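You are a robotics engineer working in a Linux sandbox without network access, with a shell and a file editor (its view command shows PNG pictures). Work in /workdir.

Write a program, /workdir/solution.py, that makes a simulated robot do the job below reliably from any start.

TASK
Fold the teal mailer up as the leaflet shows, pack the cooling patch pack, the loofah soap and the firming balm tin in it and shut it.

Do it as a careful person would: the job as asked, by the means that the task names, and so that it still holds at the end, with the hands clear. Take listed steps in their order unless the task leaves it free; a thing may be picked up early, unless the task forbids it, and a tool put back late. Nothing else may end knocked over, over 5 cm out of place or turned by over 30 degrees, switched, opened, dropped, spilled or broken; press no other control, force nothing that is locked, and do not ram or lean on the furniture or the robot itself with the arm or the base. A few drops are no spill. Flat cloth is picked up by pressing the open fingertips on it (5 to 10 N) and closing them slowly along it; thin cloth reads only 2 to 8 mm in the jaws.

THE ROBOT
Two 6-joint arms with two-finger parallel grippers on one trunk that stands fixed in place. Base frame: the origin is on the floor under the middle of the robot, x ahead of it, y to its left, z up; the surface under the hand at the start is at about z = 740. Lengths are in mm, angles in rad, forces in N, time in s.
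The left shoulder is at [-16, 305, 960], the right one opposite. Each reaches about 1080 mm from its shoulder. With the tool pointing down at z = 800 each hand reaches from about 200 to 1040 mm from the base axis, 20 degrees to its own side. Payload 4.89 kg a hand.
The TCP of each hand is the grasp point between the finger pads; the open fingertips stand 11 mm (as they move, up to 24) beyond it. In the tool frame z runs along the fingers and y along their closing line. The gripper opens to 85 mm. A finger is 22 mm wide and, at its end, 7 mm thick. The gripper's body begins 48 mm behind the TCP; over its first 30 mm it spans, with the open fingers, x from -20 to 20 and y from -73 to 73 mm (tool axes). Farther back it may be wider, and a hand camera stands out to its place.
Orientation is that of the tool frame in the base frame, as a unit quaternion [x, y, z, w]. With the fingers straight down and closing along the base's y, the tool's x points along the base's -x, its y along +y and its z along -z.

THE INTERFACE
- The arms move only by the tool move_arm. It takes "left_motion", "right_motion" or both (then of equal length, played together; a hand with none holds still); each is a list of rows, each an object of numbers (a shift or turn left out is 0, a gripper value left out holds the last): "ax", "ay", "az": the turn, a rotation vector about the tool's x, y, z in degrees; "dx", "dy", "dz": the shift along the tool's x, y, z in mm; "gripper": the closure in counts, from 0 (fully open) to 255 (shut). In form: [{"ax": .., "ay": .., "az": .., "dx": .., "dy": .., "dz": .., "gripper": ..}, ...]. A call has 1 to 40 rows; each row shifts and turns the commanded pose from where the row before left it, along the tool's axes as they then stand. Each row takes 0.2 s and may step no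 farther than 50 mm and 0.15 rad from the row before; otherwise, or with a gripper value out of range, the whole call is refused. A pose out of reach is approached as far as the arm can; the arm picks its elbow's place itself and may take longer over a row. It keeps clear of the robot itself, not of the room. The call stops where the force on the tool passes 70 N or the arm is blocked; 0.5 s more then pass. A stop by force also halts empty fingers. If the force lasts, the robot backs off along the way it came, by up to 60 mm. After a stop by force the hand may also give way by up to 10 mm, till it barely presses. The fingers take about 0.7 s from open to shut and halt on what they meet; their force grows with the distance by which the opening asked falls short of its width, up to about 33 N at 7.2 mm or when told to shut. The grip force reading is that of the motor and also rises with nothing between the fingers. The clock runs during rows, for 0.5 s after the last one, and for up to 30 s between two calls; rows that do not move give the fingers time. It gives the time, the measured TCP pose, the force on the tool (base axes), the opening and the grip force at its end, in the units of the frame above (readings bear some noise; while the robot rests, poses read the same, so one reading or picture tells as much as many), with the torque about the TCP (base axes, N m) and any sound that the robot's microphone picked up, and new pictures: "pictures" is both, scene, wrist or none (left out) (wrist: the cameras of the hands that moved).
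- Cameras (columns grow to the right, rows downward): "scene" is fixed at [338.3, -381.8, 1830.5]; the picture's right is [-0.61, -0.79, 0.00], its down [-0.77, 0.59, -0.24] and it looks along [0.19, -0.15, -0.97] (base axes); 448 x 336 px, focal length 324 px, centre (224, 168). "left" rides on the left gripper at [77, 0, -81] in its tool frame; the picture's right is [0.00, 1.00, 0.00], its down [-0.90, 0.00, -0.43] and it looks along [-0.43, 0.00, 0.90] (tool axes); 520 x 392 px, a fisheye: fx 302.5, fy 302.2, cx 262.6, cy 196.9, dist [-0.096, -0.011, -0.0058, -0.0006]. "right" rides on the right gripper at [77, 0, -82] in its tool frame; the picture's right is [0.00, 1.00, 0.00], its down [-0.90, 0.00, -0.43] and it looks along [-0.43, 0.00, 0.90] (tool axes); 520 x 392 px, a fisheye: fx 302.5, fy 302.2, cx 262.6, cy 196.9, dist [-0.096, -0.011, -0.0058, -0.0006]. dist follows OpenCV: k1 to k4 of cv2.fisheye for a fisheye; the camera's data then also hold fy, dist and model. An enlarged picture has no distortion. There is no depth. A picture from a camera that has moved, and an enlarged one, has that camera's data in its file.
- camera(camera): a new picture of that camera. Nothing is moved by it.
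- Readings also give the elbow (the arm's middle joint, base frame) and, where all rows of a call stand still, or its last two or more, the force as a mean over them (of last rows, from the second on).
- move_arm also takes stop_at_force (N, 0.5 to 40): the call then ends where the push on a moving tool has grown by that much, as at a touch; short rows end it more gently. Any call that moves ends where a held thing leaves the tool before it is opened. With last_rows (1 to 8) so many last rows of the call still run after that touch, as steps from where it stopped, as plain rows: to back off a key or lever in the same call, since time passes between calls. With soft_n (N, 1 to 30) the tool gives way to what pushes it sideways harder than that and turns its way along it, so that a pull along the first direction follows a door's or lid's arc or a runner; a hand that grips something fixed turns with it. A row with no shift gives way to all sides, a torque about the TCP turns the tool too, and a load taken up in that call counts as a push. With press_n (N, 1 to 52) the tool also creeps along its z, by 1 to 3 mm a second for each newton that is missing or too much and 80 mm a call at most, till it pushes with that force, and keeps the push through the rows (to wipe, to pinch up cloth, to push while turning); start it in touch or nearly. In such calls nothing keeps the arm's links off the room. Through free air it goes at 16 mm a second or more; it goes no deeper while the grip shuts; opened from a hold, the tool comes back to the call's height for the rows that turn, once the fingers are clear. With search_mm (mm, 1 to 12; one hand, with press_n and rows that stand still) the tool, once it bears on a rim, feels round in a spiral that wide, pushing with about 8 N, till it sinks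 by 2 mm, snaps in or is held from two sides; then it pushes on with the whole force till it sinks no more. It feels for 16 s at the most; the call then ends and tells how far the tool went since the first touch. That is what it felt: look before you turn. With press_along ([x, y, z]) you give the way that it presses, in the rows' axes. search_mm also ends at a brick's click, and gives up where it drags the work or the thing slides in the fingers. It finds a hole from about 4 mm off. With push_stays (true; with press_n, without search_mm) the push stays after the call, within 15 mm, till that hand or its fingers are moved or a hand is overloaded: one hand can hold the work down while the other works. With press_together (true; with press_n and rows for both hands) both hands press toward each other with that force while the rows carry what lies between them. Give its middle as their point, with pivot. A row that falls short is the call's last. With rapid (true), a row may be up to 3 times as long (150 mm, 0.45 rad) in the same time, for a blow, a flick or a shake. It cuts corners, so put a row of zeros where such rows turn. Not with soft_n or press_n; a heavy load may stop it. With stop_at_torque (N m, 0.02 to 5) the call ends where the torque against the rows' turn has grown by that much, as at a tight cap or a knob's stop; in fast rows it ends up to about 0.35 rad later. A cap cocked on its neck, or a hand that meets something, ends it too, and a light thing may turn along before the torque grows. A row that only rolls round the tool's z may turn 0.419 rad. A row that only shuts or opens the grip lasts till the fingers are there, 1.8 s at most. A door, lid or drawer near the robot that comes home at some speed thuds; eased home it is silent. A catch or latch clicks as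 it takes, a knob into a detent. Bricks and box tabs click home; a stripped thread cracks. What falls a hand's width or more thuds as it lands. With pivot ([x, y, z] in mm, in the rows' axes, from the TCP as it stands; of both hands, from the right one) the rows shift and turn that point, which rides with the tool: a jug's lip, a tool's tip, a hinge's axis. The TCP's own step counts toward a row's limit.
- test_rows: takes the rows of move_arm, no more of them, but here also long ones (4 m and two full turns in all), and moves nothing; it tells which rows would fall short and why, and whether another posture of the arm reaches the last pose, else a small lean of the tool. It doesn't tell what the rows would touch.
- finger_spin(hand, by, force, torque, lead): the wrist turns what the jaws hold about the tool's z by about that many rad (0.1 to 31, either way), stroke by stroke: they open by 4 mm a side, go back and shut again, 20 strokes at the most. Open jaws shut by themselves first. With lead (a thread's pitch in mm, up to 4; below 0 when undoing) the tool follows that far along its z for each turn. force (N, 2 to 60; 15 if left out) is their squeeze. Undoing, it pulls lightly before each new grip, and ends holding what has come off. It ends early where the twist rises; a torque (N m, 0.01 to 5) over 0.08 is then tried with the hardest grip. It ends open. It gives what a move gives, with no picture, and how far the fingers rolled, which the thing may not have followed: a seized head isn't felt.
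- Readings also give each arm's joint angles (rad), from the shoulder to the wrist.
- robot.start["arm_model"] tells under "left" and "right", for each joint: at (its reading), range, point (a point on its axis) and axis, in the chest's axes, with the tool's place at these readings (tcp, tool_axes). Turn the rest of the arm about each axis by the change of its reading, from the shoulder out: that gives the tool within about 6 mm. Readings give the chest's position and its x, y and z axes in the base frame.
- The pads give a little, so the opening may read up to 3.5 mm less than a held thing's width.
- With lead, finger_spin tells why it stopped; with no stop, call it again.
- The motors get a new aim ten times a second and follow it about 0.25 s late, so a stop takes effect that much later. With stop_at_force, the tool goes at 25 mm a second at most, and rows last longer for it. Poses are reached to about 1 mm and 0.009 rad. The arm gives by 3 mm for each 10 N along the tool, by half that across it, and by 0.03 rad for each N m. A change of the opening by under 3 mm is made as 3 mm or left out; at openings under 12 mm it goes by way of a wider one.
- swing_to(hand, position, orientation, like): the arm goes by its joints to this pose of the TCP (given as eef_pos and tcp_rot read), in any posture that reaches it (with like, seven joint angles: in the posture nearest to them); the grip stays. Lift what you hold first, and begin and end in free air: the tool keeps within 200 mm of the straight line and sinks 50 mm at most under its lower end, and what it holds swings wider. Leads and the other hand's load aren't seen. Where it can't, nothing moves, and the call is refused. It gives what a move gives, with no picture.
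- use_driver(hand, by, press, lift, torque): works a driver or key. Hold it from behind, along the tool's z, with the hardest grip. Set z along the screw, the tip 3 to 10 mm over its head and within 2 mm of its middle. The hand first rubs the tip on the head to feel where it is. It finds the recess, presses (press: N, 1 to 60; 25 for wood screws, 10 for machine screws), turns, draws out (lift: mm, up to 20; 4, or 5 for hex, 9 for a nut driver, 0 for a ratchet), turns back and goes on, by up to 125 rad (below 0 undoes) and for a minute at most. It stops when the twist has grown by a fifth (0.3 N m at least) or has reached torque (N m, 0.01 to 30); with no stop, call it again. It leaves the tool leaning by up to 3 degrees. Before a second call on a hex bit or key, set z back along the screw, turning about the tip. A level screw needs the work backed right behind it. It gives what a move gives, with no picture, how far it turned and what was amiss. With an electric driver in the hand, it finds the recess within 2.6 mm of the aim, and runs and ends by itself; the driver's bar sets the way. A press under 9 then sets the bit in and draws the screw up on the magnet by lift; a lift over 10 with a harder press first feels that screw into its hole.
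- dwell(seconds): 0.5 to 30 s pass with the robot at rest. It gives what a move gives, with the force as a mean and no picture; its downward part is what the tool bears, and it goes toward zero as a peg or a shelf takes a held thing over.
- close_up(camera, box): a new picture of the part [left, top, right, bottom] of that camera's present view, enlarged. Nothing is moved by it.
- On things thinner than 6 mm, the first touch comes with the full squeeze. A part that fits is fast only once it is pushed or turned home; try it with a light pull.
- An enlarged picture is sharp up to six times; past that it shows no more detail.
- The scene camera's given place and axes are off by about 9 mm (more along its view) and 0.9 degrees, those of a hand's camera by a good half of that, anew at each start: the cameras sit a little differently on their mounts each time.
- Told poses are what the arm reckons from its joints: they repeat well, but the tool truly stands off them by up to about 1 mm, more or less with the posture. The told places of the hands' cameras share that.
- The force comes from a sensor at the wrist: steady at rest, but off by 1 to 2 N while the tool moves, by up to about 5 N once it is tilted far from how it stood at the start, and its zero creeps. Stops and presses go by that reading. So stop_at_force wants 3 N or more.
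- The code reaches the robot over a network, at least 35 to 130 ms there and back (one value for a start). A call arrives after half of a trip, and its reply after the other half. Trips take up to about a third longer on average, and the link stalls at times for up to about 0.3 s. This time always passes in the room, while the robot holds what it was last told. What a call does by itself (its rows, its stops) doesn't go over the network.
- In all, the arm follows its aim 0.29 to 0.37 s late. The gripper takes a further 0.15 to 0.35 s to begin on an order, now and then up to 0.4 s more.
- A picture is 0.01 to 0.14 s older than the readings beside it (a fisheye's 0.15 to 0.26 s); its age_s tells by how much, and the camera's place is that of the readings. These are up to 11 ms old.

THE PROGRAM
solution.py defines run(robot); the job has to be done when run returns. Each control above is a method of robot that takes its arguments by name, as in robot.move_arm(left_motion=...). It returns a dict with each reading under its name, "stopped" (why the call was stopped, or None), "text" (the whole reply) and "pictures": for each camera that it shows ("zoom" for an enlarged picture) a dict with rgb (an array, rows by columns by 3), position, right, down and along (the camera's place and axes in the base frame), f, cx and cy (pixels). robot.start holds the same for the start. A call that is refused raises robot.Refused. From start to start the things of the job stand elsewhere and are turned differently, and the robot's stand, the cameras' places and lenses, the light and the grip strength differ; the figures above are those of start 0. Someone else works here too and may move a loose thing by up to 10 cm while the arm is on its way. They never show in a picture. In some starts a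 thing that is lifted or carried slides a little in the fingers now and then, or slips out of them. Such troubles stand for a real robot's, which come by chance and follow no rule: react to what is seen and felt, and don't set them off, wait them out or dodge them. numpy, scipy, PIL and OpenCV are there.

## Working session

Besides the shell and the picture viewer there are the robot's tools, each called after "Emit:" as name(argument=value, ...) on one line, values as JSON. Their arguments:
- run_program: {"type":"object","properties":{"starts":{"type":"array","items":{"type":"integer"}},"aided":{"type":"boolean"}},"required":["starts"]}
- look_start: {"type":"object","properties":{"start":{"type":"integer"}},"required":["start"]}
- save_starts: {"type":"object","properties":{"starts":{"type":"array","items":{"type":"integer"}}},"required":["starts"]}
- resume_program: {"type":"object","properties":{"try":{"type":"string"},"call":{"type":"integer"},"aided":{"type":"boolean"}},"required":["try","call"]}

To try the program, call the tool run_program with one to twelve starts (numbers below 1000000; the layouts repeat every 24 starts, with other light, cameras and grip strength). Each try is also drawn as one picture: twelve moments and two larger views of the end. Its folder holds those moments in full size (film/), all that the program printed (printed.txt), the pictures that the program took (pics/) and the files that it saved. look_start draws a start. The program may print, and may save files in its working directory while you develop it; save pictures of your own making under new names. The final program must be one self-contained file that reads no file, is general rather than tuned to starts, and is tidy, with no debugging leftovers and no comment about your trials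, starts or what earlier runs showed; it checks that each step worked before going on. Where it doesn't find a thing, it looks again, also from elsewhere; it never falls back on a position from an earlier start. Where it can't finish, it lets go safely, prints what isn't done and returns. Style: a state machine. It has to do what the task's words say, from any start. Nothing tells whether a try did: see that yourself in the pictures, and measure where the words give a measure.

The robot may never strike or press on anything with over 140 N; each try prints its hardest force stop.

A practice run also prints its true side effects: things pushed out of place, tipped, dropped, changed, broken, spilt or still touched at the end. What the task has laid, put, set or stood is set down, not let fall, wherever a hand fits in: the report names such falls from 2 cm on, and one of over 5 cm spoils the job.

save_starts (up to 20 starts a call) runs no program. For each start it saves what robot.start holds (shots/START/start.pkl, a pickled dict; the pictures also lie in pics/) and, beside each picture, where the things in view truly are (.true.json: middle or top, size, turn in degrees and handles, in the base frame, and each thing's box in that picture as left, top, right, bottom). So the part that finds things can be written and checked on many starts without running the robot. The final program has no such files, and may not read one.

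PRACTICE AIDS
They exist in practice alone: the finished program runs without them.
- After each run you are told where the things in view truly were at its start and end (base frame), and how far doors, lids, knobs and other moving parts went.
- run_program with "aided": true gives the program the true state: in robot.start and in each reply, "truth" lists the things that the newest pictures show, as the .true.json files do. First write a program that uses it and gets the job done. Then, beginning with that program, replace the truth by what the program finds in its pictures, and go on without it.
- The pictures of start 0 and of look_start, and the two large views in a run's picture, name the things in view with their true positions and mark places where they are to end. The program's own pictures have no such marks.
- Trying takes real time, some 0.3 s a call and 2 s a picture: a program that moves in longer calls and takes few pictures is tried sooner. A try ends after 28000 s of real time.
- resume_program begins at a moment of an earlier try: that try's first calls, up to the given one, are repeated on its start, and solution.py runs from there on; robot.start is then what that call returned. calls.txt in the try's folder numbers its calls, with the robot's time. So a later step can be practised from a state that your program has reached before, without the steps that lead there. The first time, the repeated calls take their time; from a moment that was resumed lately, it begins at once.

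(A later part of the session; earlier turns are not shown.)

Emit:
resume_program(try="043_start9", call=274, aided=true)

```text
start 9: the program ran to its end; ended at 659 s after 59 calls; force stops 0; side effects: none; picture: runs/046_start9/film.png
truly, at the start (base frame, mm): teal mailer middle [734.0, 91.0, 741.0], turned -19.0 degrees; cooling patch pack middle [563.0, 356.0, 749.0], turned 53.0 degrees; teal mailer inside top [735.0, 94.0, 743.0], turned -19.0 degrees; loofah soap middle [419.0, 309.0, 750.0], turned -97.0 degrees; firming balm tin middle [1046.0, -174.0, 749.0], turned 58.0 degrees; wiring chart middle [768.0, 598.0, 873.0], turned 135.0 degrees; teal mailer front wall middle [705.0, 9.0, 741.0], turned to 0.0 degrees (shut 90.0, open 0.0); teal mailer left front ear middle [597.0, 48.0, 741.0], turned to -0.0 degrees (shut 90.0, open 0.0); teal mailer left lid wing middle [693.0, 289.0, 741.0], turned to 0.0 degrees (shut 90.0, open 0.0); teal mailer right front ear middle [814.0, -28.0, 741.0], turned to -0.0 degrees (shut 90.0, open 0.0); teal mailer tuck flap middle [818.0, 331.0, 741.0], turned to -0.0 degrees (shut 90.0, open 0.0); teal mailer left outer wall middle [617.0, 132.0, 741.0], turned to -0.0 degrees (shut 90.0, open 0.0); teal mailer left wall top middle [585.0, 143.0, 741.0], turned to 0.0 degrees (shut 90.0, open 0.0); teal mailer left back ear middle [654.0, 210.0, 741.0], turned to 0.0 degrees (shut 90.0, open 0.0); teal mailer lid middle [791.0, 253.0, 741.0], turned to -0.0 degrees (shut 90.0, open 0.0); teal mailer right outer wall middle [851.0, 50.0, 741.0], turned to -0.0 degrees (shut 90.0, open 0.0)
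truly, at the end (base frame, mm): teal mailer right wall top middle [682.0, 75.0, 803.0], turned to 87.7 degrees (shut 90.0, open 0.0); teal mailer lid middle [654.0, 161.0, 800.0], turned to 91.2 degrees (shut 90.0, open 0.0); teal mailer right lid wing middle [680.0, 82.0, 778.0], turned to 89.1 degrees (shut 90.0, open 0.0); teal mailer right outer wall middle [683.0, 72.0, 772.0], turned to 89.5 degrees (shut 90.0, open 0.0); teal mailer right inner wall middle [681.0, 78.0, 773.0], turned to 91.6 degrees (shut 90.0, open 0.0); teal mailer front wall middle [600.0, 143.0, 772.0], turned to 89.2 degrees (shut 90.0, open 0.0); teal mailer tuck flap middle [602.0, 144.0, 771.0], turned to 88.4 degrees (shut 90.0, open 0.0); teal mailer left wall top middle [625.0, 246.0, 802.0], turned to 91.0 degrees (shut 90.0, open 0.0); teal mailer left lid wing middle [628.0, 239.0, 778.0], turned to 89.0 degrees (shut 90.0, open 0.0); teal mailer left inner wall middle [627.0, 243.0, 772.0], turned to 88.3 degrees (shut 90.0, open 0.0); teal mailer left outer wall middle [624.0, 249.0, 772.0], turned to 89.5 degrees (shut 90.0, open 0.0); teal mailer back wall middle [707.0, 178.0, 772.0], turned to 91.2 degrees (shut 90.0, open 0.0)
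truly, parts that move: teal mailer front wall turns from 90 (shut) to 0 (open) degrees: 0 at the start, 0 to 89.5 on the way, 89.2 at the end; teal mailer left front ear turns from 90 (shut) to 0 (open) degrees: -0 at the start, -0 to 89.7 on the way, 89.5 at the end; teal mailer left lid wing turns from 90 (shut) to 0 (open) degrees: 0 at the start, -10.1 to 155.2 on the way, 89 at the end; teal mailer right front ear turns from 90 (shut) to 0 (open) degrees: -0 at the start, -0 to 90 on the way, 89.6 at the end; teal mailer tuck flap turns from 90 (shut) to 0 (open) degrees: -0 at the start, -0 to 106.5 on the way, 88.4 at the end; teal mailer left outer wall turns from 90 (shut) to 0 (open) degrees: -0 at the start, -0 to 90.1 on the way, 89.5 at the end; teal mailer left wall top turns from 90 (shut) to 0 (open) degrees: 0 at the start, 0 to 91.1 on the way, 91 at the end; teal mailer left back ear turns from 90 (shut) to 0 (open) degrees: 0 at the start, 0 to 89.7 on the way, 89.6 at the end
est t=576 BW=89 FW=89 LBE=90 LFE=90 LIW=88 LLW=-1 LOW=90 LWT=91 L=-2 RBE=90 RIW=92 RLW=89 ROW=90 RWT=88 TF=1 [653.0, 160.0, 741.0] -71.0 0
40 t=594 BW=89 FW=89 LBE=90 LFE=90 LIW=88 LLW=15 LOW=90 LWT=91 L=10 RBE=90 RFE=90 RIW=92 RLW=89 ROW=90 RWT=88 TF=1 [652.0, 159.0, 742.0] -71.0 0
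wing t=597 BW=89 FW=89 LBE=90 LFE=90 LIW=88 LLW=155 LOW=90 LWT=91 L=-4 RBE=90 RFE=90 RIW=92 RLW=89 ROW=90 RWT=88 TF=1 [652.0, 159.0, 742.0] -71.0 0
   left tip=[-51.3  35.2 127.1] cmd=[-51.7  35.5 127.5] F=[-1.5 -0.7  0.5] w=0.0 st=440
rest t=604 BW=89 FW=89 LBE=90 LFE=90 LIW=88 LLW=88 LOW=90 LWT=91 L=-1 RBE=90 RFE=90 RIW=92 RLW=89 ROW=90 RWT=88 TF=1 [652.0, 159.0, 741.0] -71.0 0
flap t=617 BW=86 FW=89 LBE=90 LFE=90 LIW=88 LLW=88 LOW=90 LWT=91 L=-10 RBE=90 RFE=90 RIW=92 RLW=89 ROW=90 RWT=88 TF=87 [654.0, 160.0, 742.0] -72.0 0
   left tip=[  1.2  77.3 173.1] cmd=[ -0.   78.3 171.4] F=[-4.9 -2.1  3.3] w=2.9 st=479
rest t=626 BW=90 FW=90 LBE=90 LFE=90 LIW=88 LLW=88 LOW=90 LWT=91 L=1 RBE=90 RFE=90 RIW=92 RLW=89 ROW=90 RWT=88 TF=45 [654.0, 160.0, 741.0] -72.0 0
above t=628 BW=90 FW=90 LBE=90 LFE=90 LIW=88 LLW=88 LOW=90 LWT=91 L=1 RBE=90 RFE=90 RIW=92 RLW=89 ROW=90 RWT=88 TF=45 [654.0, 160.0, 741.0] -72.0 0
astride t=632 BW=90 FW=90 LBE=90 LFE=90 LIW=88 LLW=88 LOW=90 LWT=91 L=4 RBE=90 RFE=90 RIW=92 RLW=89 ROW=90 RWT=88 TF=100 [654.0, 160.0, 741.0] -72.0 0
   left tip=[  1.6  39.6 163.5] cmd=[ -0.   39.8 162.3] F=[ 0.  -1.4  4.7] w=38.3 st=601
20 t=634 BW=91 FW=90 LBE=90 LFE=90 LIW=88 LLW=88 LOW=90 LWT=91 L=20 RBE=90 RFE=90 RIW=92 RLW=89 ROW=90 RWT=88 TF=105 [654.0, 160.0, 741.0] -72.0 0
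40 t=636 BW=91 FW=90 LBE=90 LFE=90 LIW=88 LLW=88 LOW=90 LWT=91 L=38 RBE=90 RFE=90 RIW=92 RLW=89 ROW=90 RWT=88 TF=106 [654.0, 160.0, 741.0] -72.0 0
56 t=638 BW=91 FW=90 LBE=90 LFE=90 LIW=88 LLW=88 LOW=90 LWT=91 L=53 RBE=90 RFE=90 RIW=92 RLW=89 ROW=90 RWT=88 TF=106 [654.0, 160.0, 741.0] -72.0 0
66 t=640 BW=91 FW=89 LBE=90 LFE=90 LIW=88 LLW=88 LOW=90 LWT=91 L=65 RBE=90 RFE=90 RIW=92 RLW=89 ROW=90 RWT=88 TF=104 [654.0, 160.0, 741.0] -72.0 0
down t=643 BW=91 FW=89 LBE=90 LFE=90 LIW=88 LLW=89 LOW=90 LWT=91 L=89 RBE=90 RFE=90 RIW=92 RLW=89 ROW=90 RWT=88 TF=90 [654.0, 160.0, 741.0] -72.0 0
   left tip=[  0.8 -56.   55.7] cmd=[  0.  -56.4  56.1] F=[-0.  -0.3  3.3] w=67.9 st=503
   left tip=[  0.9 -54.7  52.4] cmd=[  0.  -56.3  50.3] F=[-0.4  0.1  7.4] w=68.4 st=501
end t=659 BW=91 FW=89 LBE=90 LFE=90 LIW=88 LLW=89 LOW=90 LWT=91 L=91 RBE=90 RFE=90 RIW=92 RLW=89 ROW=90 RWT=88 TF=88 [654.0, 160.0, 741.0] -72.0 0
```

View /workdir/runs/046_start9/film.png

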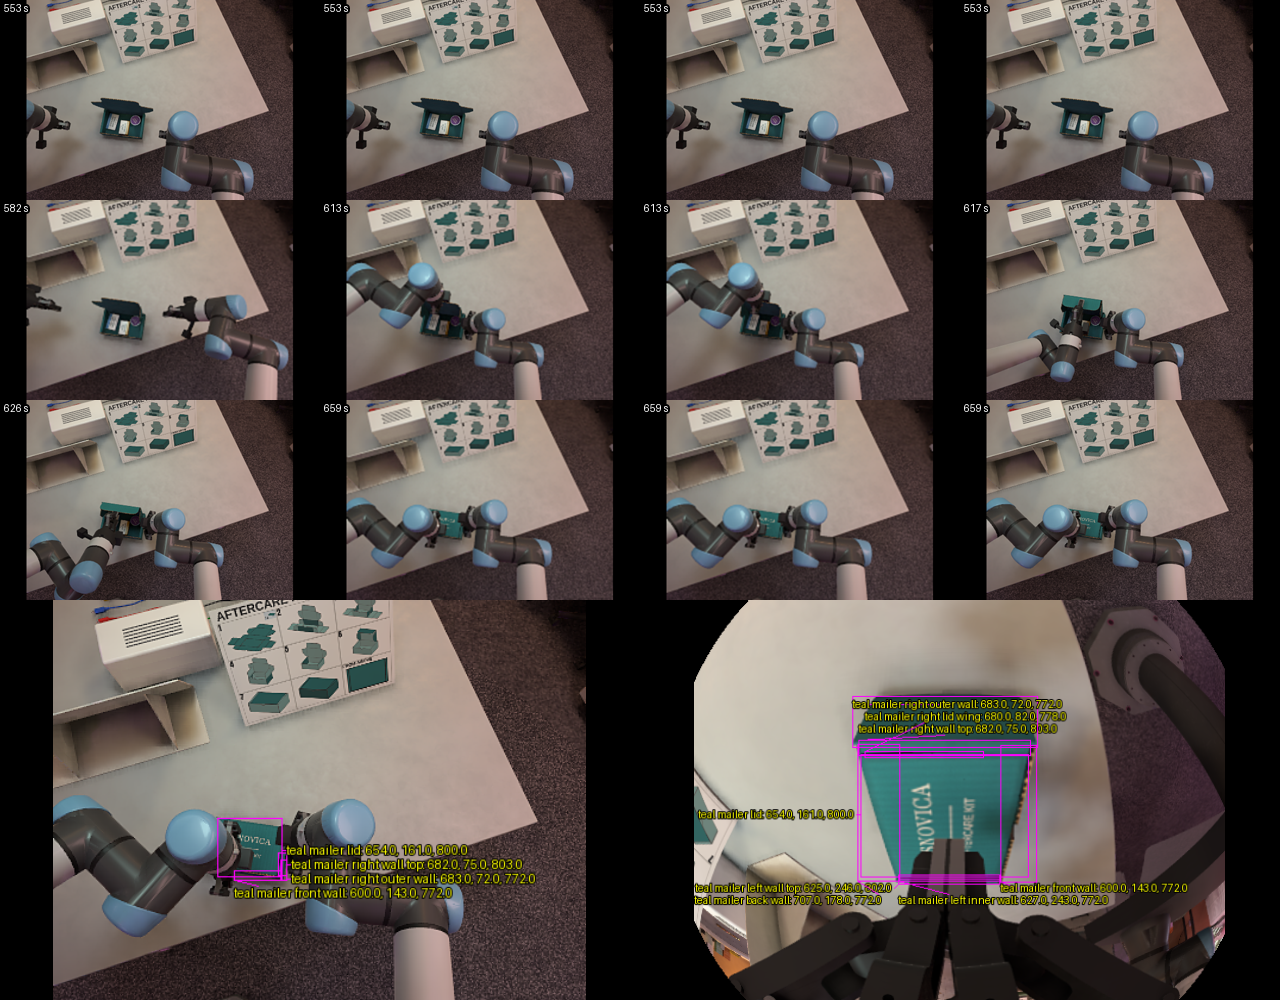

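```bash
cd /workdir
for r in 039 040 041 042; do echo "== $r"; cut -c1-190 runs/${r}_start9/printed.txt | head -42; done
```

```text
== 039
   STOP stopped in row 32 (right hand): the held thing left the tool; the commanded pose is now the measured one
30 t=371 BW=78 FW=87 LBE=75 LFE=78 LOW=1 L=1 RBE=89 RFE=89 RIW=96 ROW=89 RWT=54 [653.0, 152.0, 741.0] -70.0 0
   right tip=[ 80.8 -17.6  31.6] cmd=[ 80.8 -17.6  31.6] F=[-0.9 -1.2 -0.1] w=31.6 st=566
   left tip=[-29.3 -58.5  27.5] cmd=[-28.7 -58.4  27.6] F=[0.4 0.3 3.1] w=2.9 st=389
free t=375 BW=78 FW=81 LBE=75 LFE=78 L=1 RBE=89 RFE=89 RIW=97 ROW=89 RWT=54 [653.0, 152.0, 742.0] -70.0 0
   right tip=[ 80.3 -17.7  32.1] cmd=[ 80.8 -17.6  31.6] F=[ 0.8 -0.8 -0.4] w=29.9 st=566
   left tip=[-71.9 -63.6 117.7] cmd=[-71.2 -63.4 118. ] F=[ 0.1 -0.7  0.8] w=34.8 st=376
behind t=380 BW=78 FW=80 LBE=75 LFE=78 L=1 RBE=89 RFE=89 RIW=97 ROW=89 RWT=54 TF=1 [653.0, 152.0, 742.0] -70.0 0
   right tip=[ 80.8 -17.7  32. ] cmd=[ 80.8 -17.6  31.6] F=[ 0.8 -1.1 -0.9] w=29.9 st=566
   left tip=[ -0.8 125.2 204.7] cmd=[  0. 125. 205.] F=[ 0.2 -0.1  1.7] w=0.0 st=595
pushed t=383 BW=91 FW=80 LBE=75 LFE=78 L=6 RBE=89 RFE=89 RIW=96 RLW=-2 ROW=88 RWT=55 TF=1 [652.0, 153.0, 743.0] -70.0 2
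   right tip=[ 80.6 -17.8  32.2] cmd=[ 80.8 -17.6  31.6] F=[ 0.9 -1.2 -0.8] w=29.9 st=566
   left tip=[ -1.3  45.8 204.8] cmd=[ -0.  45. 205.] F=[-0.5  0.6  1.5] w=0.0 st=528
left t=385 BW=86 FW=80 LBE=75 LFE=78 L=1 RBE=89 RFE=89 RIW=95 RLW=-2 ROW=88 RWT=56 TF=1 [652.0, 152.0, 742.0] -70.0 0
   right tip=[ 80.5 -17.4  31.5] cmd=[ 80.8 -17.6  31.6] F=[ 0.7 -0.5 -1.2] w=29.9 st=566
   left tip=[ -1.7  10.5 264.5] cmd=[  0.  10. 265.] F=[-0.3  0.6  0.5] w=0.0 st=527
12 t=387 BW=86 FW=81 LBE=75 LFE=78 L=1 RBE=90 RFE=90 RIW=113 RLW=-2 ROW=90 RWT=59 TF=1 [652.0, 150.0, 741.0] -69.0 0
   right tip=[ 89.6 -18.   32. ] cmd=[ 90.  -18.4  32. ] F=[ 0.6 -1.  -0.9] w=13.9 st=562
   left tip=[ -1.7  10.3 264.4] cmd=[  0.  10. 265.] F=[-0.5  0.5  0.3] w=0.0 st=527
above t=390 BW=84 FW=81 LBE=75 LFE=78 L=1 RBE=90 RFE=90 RIW=115 RLW=-2 ROW=90 RWT=59 TF=1 [652.0, 150.0, 742.0] -70.0 0
   right tip=[ 89.7 -18.1  31.9] cmd=[ 90.  -18.4  32. ] F=[ 0.5 -0.5 -1.1] w=12.8 st=562
   left tip=[84.2 21.9 85.9] cmd=[86. 22. 85.] F=[-0.2  0.5  0.6] w=0.0 st=481
70 t=393 BW=84 FW=81 LBE=75 LFE=78 L=1 RBE=90 RFE=90 RIW=115 RLW=-2 ROW=90 RWT=59 TF=1 [652.0, 150.0, 742.0] -70.0 0
   right tip=[ 89.7 -18.2  31.9] cmd=[ 90.  -18.4  32. ] F=[ 0.2 -0.7 -1. ] w=12.8 st=562
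   left tip=[84.1 21.9 71.1] cmd=[86. 22. 70.] F=[-0.2  0.1  1. ] w=0.0 st=481
65 t=394 BW=84 FW=81 LBE=75 LFE=78 L=1 RBE=90 RFE=90 RIW=115 RLW=-2 ROW=90 RWT=59 TF=1 [652.0, 150.0, 742.0] -70.0 0
   right tip=[ 89.7 -18.2  31.9] cmd=[ 90.  -18.4  32. ] F=[ 0.5 -1.2 -1.1] w=12.8 st=562
   left tip=[84.3 21.9 65.9] cmd=[86. 22. 65.] F=[-0.7  0.2  0.7] w=0.0 st=481
60 t=397 BW=83 FW=81 LBE=75 LFE=78 L=1 RBE=90 RFE=90 RIW=115 RLW=-2 ROW=90 RWT=59 TF=1 [653.0, 150.0, 742.0] -70.0 0
   right tip=[ 90.  -18.2  31.9] cmd=[ 90.  -18.4  32. ] F=[ 1.9 -1.1 -1.1] w=12.8 st=562
   left tip=[84.7 22.6 60.7] cmd=[86. 22. 60.] F=[-1.9  0.6  0.7] w=0.0 st=481
55 t=398 BW=83 FW=81 LBE=75 LFE=78 L=1 RBE=90 RFE=90 RIW=115 RLW=-2 ROW=90 RWT=59 TF=1 [654.0, 150.0, 741.0] -71.0 0
   right tip=[ 90.  -18.2  31.9] cmd=[ 90.  -18.4  32. ] F=[ 2.1 -1.2 -1.1] w=13.3 st=562
   left tip=[84.4 22.7 55.9] cmd=[86. 22. 55.] F=[-2.   0.4  2.5] w=0.0 st=481
off t=400 BW=83 FW=81 LBE=75 LFE=78 L=1 RBE=90 RFE=90 RIW=115 RLW=-2 ROW=90 RWT=59 TF=1 [653.0, 151.0, 742.0] -70.0 0
   right tip=[ 89.6 -18.   31.9] cmd=[ 90.  -18.4  32. ] F=[ 0.2 -0.9 -1.1] w=12.8 st=562
   left tip=[ 48.8  10.9 130.1] cmd=[ 50.  10. 130.] F=[-0.1  0.7  0.3] w=0.0 st=451
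open t=402 BW=83 FW=81 LBE=75 LFE=78 L=1 RBE=89 RFE=89 RIW=97 RLW=-2 ROW=88 RWT=52 TF=1 [653.0, 145.0, 741.0] -69.0 0
   right tip=[ 89.5 -18.1  32.1] cmd=[ 90.  -18.4  32. ] F=[-0.2 -1.  -0.4] w=35.7 st=562
   left tip=[ 48.9  10.8 130.3] cmd=[ 50.  10. 130.] F=[-0.1  0.3  1. ] w=0.0 st=451
== 040
68 t=393 BW=85 FW=81 LBE=75 LFE=78 L=1 RBE=90 RFE=90 RIW=115 RLW=-2 ROW=90 RWT=59 TF=1 [651.0, 150.0, 741.0] -69.0 0
   left tip=[90.6 20.8 69.5] cmd=[91. 22. 68.] F=[-0.1  0.5  1.8] w=0.0 st=508
63 t=394 BW=85 FW=81 LBE=75 LFE=78 L=1 RBE=90 RFE=90 RIW=114 RLW=-2 ROW=90 RWT=60 TF=1 [651.0, 150.0, 742.0] -69.0 0
   left tip=[91.  20.9 69. ] cmd=[91. 22. 63.] F=[-2.7 -1.3 11.6] w=0.0 st=508
58 t=396 BW=85 FW=82 LBE=75 LFE=78 L=1 RBE=90 RFE=90 RIW=108 RLW=-2 ROW=90 RWT=66 TF=1 [651.0, 150.0, 742.0] -70.0 0
   left tip=[90.8 20.8 68. ] cmd=[91. 22. 58.] F=[-4.5 -3.  18.9] w=0.0 st=508
54 t=397 BW=85 FW=82 LBE=75 LFE=78 L=1 RBE=89 RFE=90 RIW=103 RLW=-2 ROW=90 RWT=71 TF=1 [652.0, 150.0, 742.0] -70.0 0
   left tip=[90.9 20.9 67.3] cmd=[91. 22. 54.] F=[-5.4 -3.7 25.9] w=0.0 st=508
pinch t=400 BW=85 FW=82 LBE=75 LFE=78 L=1 RBE=90 RFE=90 RIW=110 RLW=-2 ROW=90 RWT=71 TF=1 [652.0, 150.0, 742.0] -70.0 0
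   left tip=[90.  21.1 67.2] cmd=[91. 22. 54.] F=[-7.3 -3.8 26.2] w=0.0 st=508
   right tip=[ 89.9 -17.   31.9] cmd=[ 88.1 -16.6  31.9] F=[ 5.7  1.  -1. ] w=9.3 st=562
   TXT heard: click, click
off t=406 BW=87 FW=87 LBE=75 LFE=78 L=-1 RBE=90 RFE=90 RIW=92 RLW=-2 ROW=90 RWT=88 TF=1 [652.0, 151.0, 741.0] -70.0 0
   left tip=[ 71.1   8.7 110.8] cmd=[ 70.  10. 110.] F=[-0.9  0.3  0.8] w=0.0 st=489
open t=408 BW=87 FW=87 LBE=75 LFE=78 L=-1 RBE=90 RFE=90 RIW=92 RLW=-2 ROW=90 RWT=88 TF=1 [652.0, 151.0, 741.0] -70.0 0
   left tip=[ 71.1   8.7 110.8] cmd=[ 70.  10. 110.] F=[-1.   0.1  0.3] w=0.0 st=489
== 041
['stopped', 'text', 'clock', 'left_eef_pos', 'left_tcp_rot', 'left_wrist_force', 'left_wrist_torque', 'left_grip_width', 'left_grip_force', 'left_joint angles', 'left_elbow', 'right_eef_pos'
lowered t=424 BW=88 FW=88 LBE=75 LFE=78 LIW=5 LOW=11 LWT=6 L=-1 RFE=90 RIW=92 RLW=-2 ROW=90 RWT=88 TF=1 [652.0, 151.0, 742.0] -70.0 0
   right tip=[ 28.3 -57.7  28. ] cmd=[ 30.  -57.4  23.5] F=[-1.  -2.1  7.6] w=2.9 st=603
open t=434 BW=88 FW=88 LBE=89 LFE=89 LIW=10 LOW=88 LWT=67 L=-1 RFE=90 RIW=92 RLW=-2 ROW=90 RWT=88 TF=1 [654.0, 151.0, 741.0] -70.0 0
   STOP stopped in row 14 (left hand): the held thing left the tool; the commanded pose is now the measured one
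30 t=439 BW=88 FW=88 LBE=90 LFE=90 LIW=49 LOW=90 LWT=99 L=-1 RFE=90 RIW=92 RLW=-2 ROW=90 RWT=88 TF=1 [653.0, 151.0, 741.0] -70.0 0
12 t=440 BW=88 FW=88 LBE=89 LFE=89 LIW=68 LOW=89 LWT=94 L=-1 RFE=90 RIW=92 RLW=-2 ROW=90 RWT=88 TF=1 [652.0, 153.0, 742.0] -70.0 0
   left tip=[-87.3 -18.7  32.7] cmd=[-90.  -18.4  32. ] F=[ 5.8 -0.6  2.4] w=20.3 st=384
shut t=442 BW=88 FW=88 LBE=89 LFE=89 LIW=70 LOW=89 LWT=93 L=-1 RFE=90 RIW=92 RLW=-2 ROW=90 RWT=88 TF=1 [652.0, 153.0, 742.0] -70.0 0
   left tip=[-87.4 -18.3  32.5] cmd=[-90.  -18.4  32. ] F=[ 4.1 -1.4  3.3] w=20.0 st=384
   TXT heard: click, click
63 t=459 BW=88 FW=89 LBE=90 LFE=90 LIW=99 LOW=90 LWT=80 L=-3 RFE=90 RIW=92 RLW=-2 ROW=90 RWT=88 TF=1 [655.0, 148.0, 743.0] -70.0 1
   right tip=[-92.1  23.6  67.4] cmd=[-91.  22.  63.] F=[ 0.1 -0.6  2.1] w=0.0 st=699
done t=465 BW=89 FW=89 LBE=90 LFE=90 LIW=99 LOW=90 LWT=80 L=-2 RFE=90 RIW=92 RLW=-1 ROW=90 RWT=88 TF=1 [656.0, 149.0, 741.0] -70.0 0
== 042
pressed t=476 BW=89 FW=89 LBE=90 LFE=90 LIW=88 LOW=90 LWT=92 L=-1 RFE=90 RIW=92 RLW=-1 ROW=90 RWT=88 TF=1 [657.0, 149.0, 741.0] -70.0 0
cooling patch pack 45.5 6.1
   STOP stopped in row 5 (left hand): the force on the tool changed by as much as was asked; the commanded pose now lies on the row's line, as far along as the tool got
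  put left tip=[-17.9   1.5  11.3] cmd=[-17.9   1.5  11.3] F=[ 0.  -0.9  0.5] w=45.5 st=506
[-56.5   5.7  12. ] 16.0
 t=501 BW=89 FW=89 LBE=90 LFE=90 LIW=88 LOW=90 LWT=92 L=-1 RFE=90 RIW=92 RLW=-1 ROW=90 RWT=88 TF=1 [655.0, 155.0, 741.0] -70.0 0
firming balm tin 48.4 17.0
   STOP stopped in row 3 (right hand): the force on the tool changed by as much as was asked; the commanded pose now lies on the row's line, as far along as the tool got
  put right tip=[12.7 20.8 47.5] cmd=[12.7 20.8 47.5] F=[ 0.8 -1.1  2. ] w=48.4 st=612
[14.1 18.3 10. ] 66.0
 t=527 BW=91 FW=89 LBE=90 LFE=90 LIW=88 LOW=90 LWT=91 RFE=90 RIW=92 RLW=-1 ROW=90 RWT=88 TF=1 [541.0, 255.0, 741.0] -88.0 0
Traceback (most recent call last):
  File "solution.py", line 523, in run
    t=I['loofah soap']; r,z=pick(arms,D,L,t,8); put(arms,D,L,F,t,r,z,3,-12)
      ~^^^^^^^^^^^^^^^
KeyError: 'loofah soap'
```

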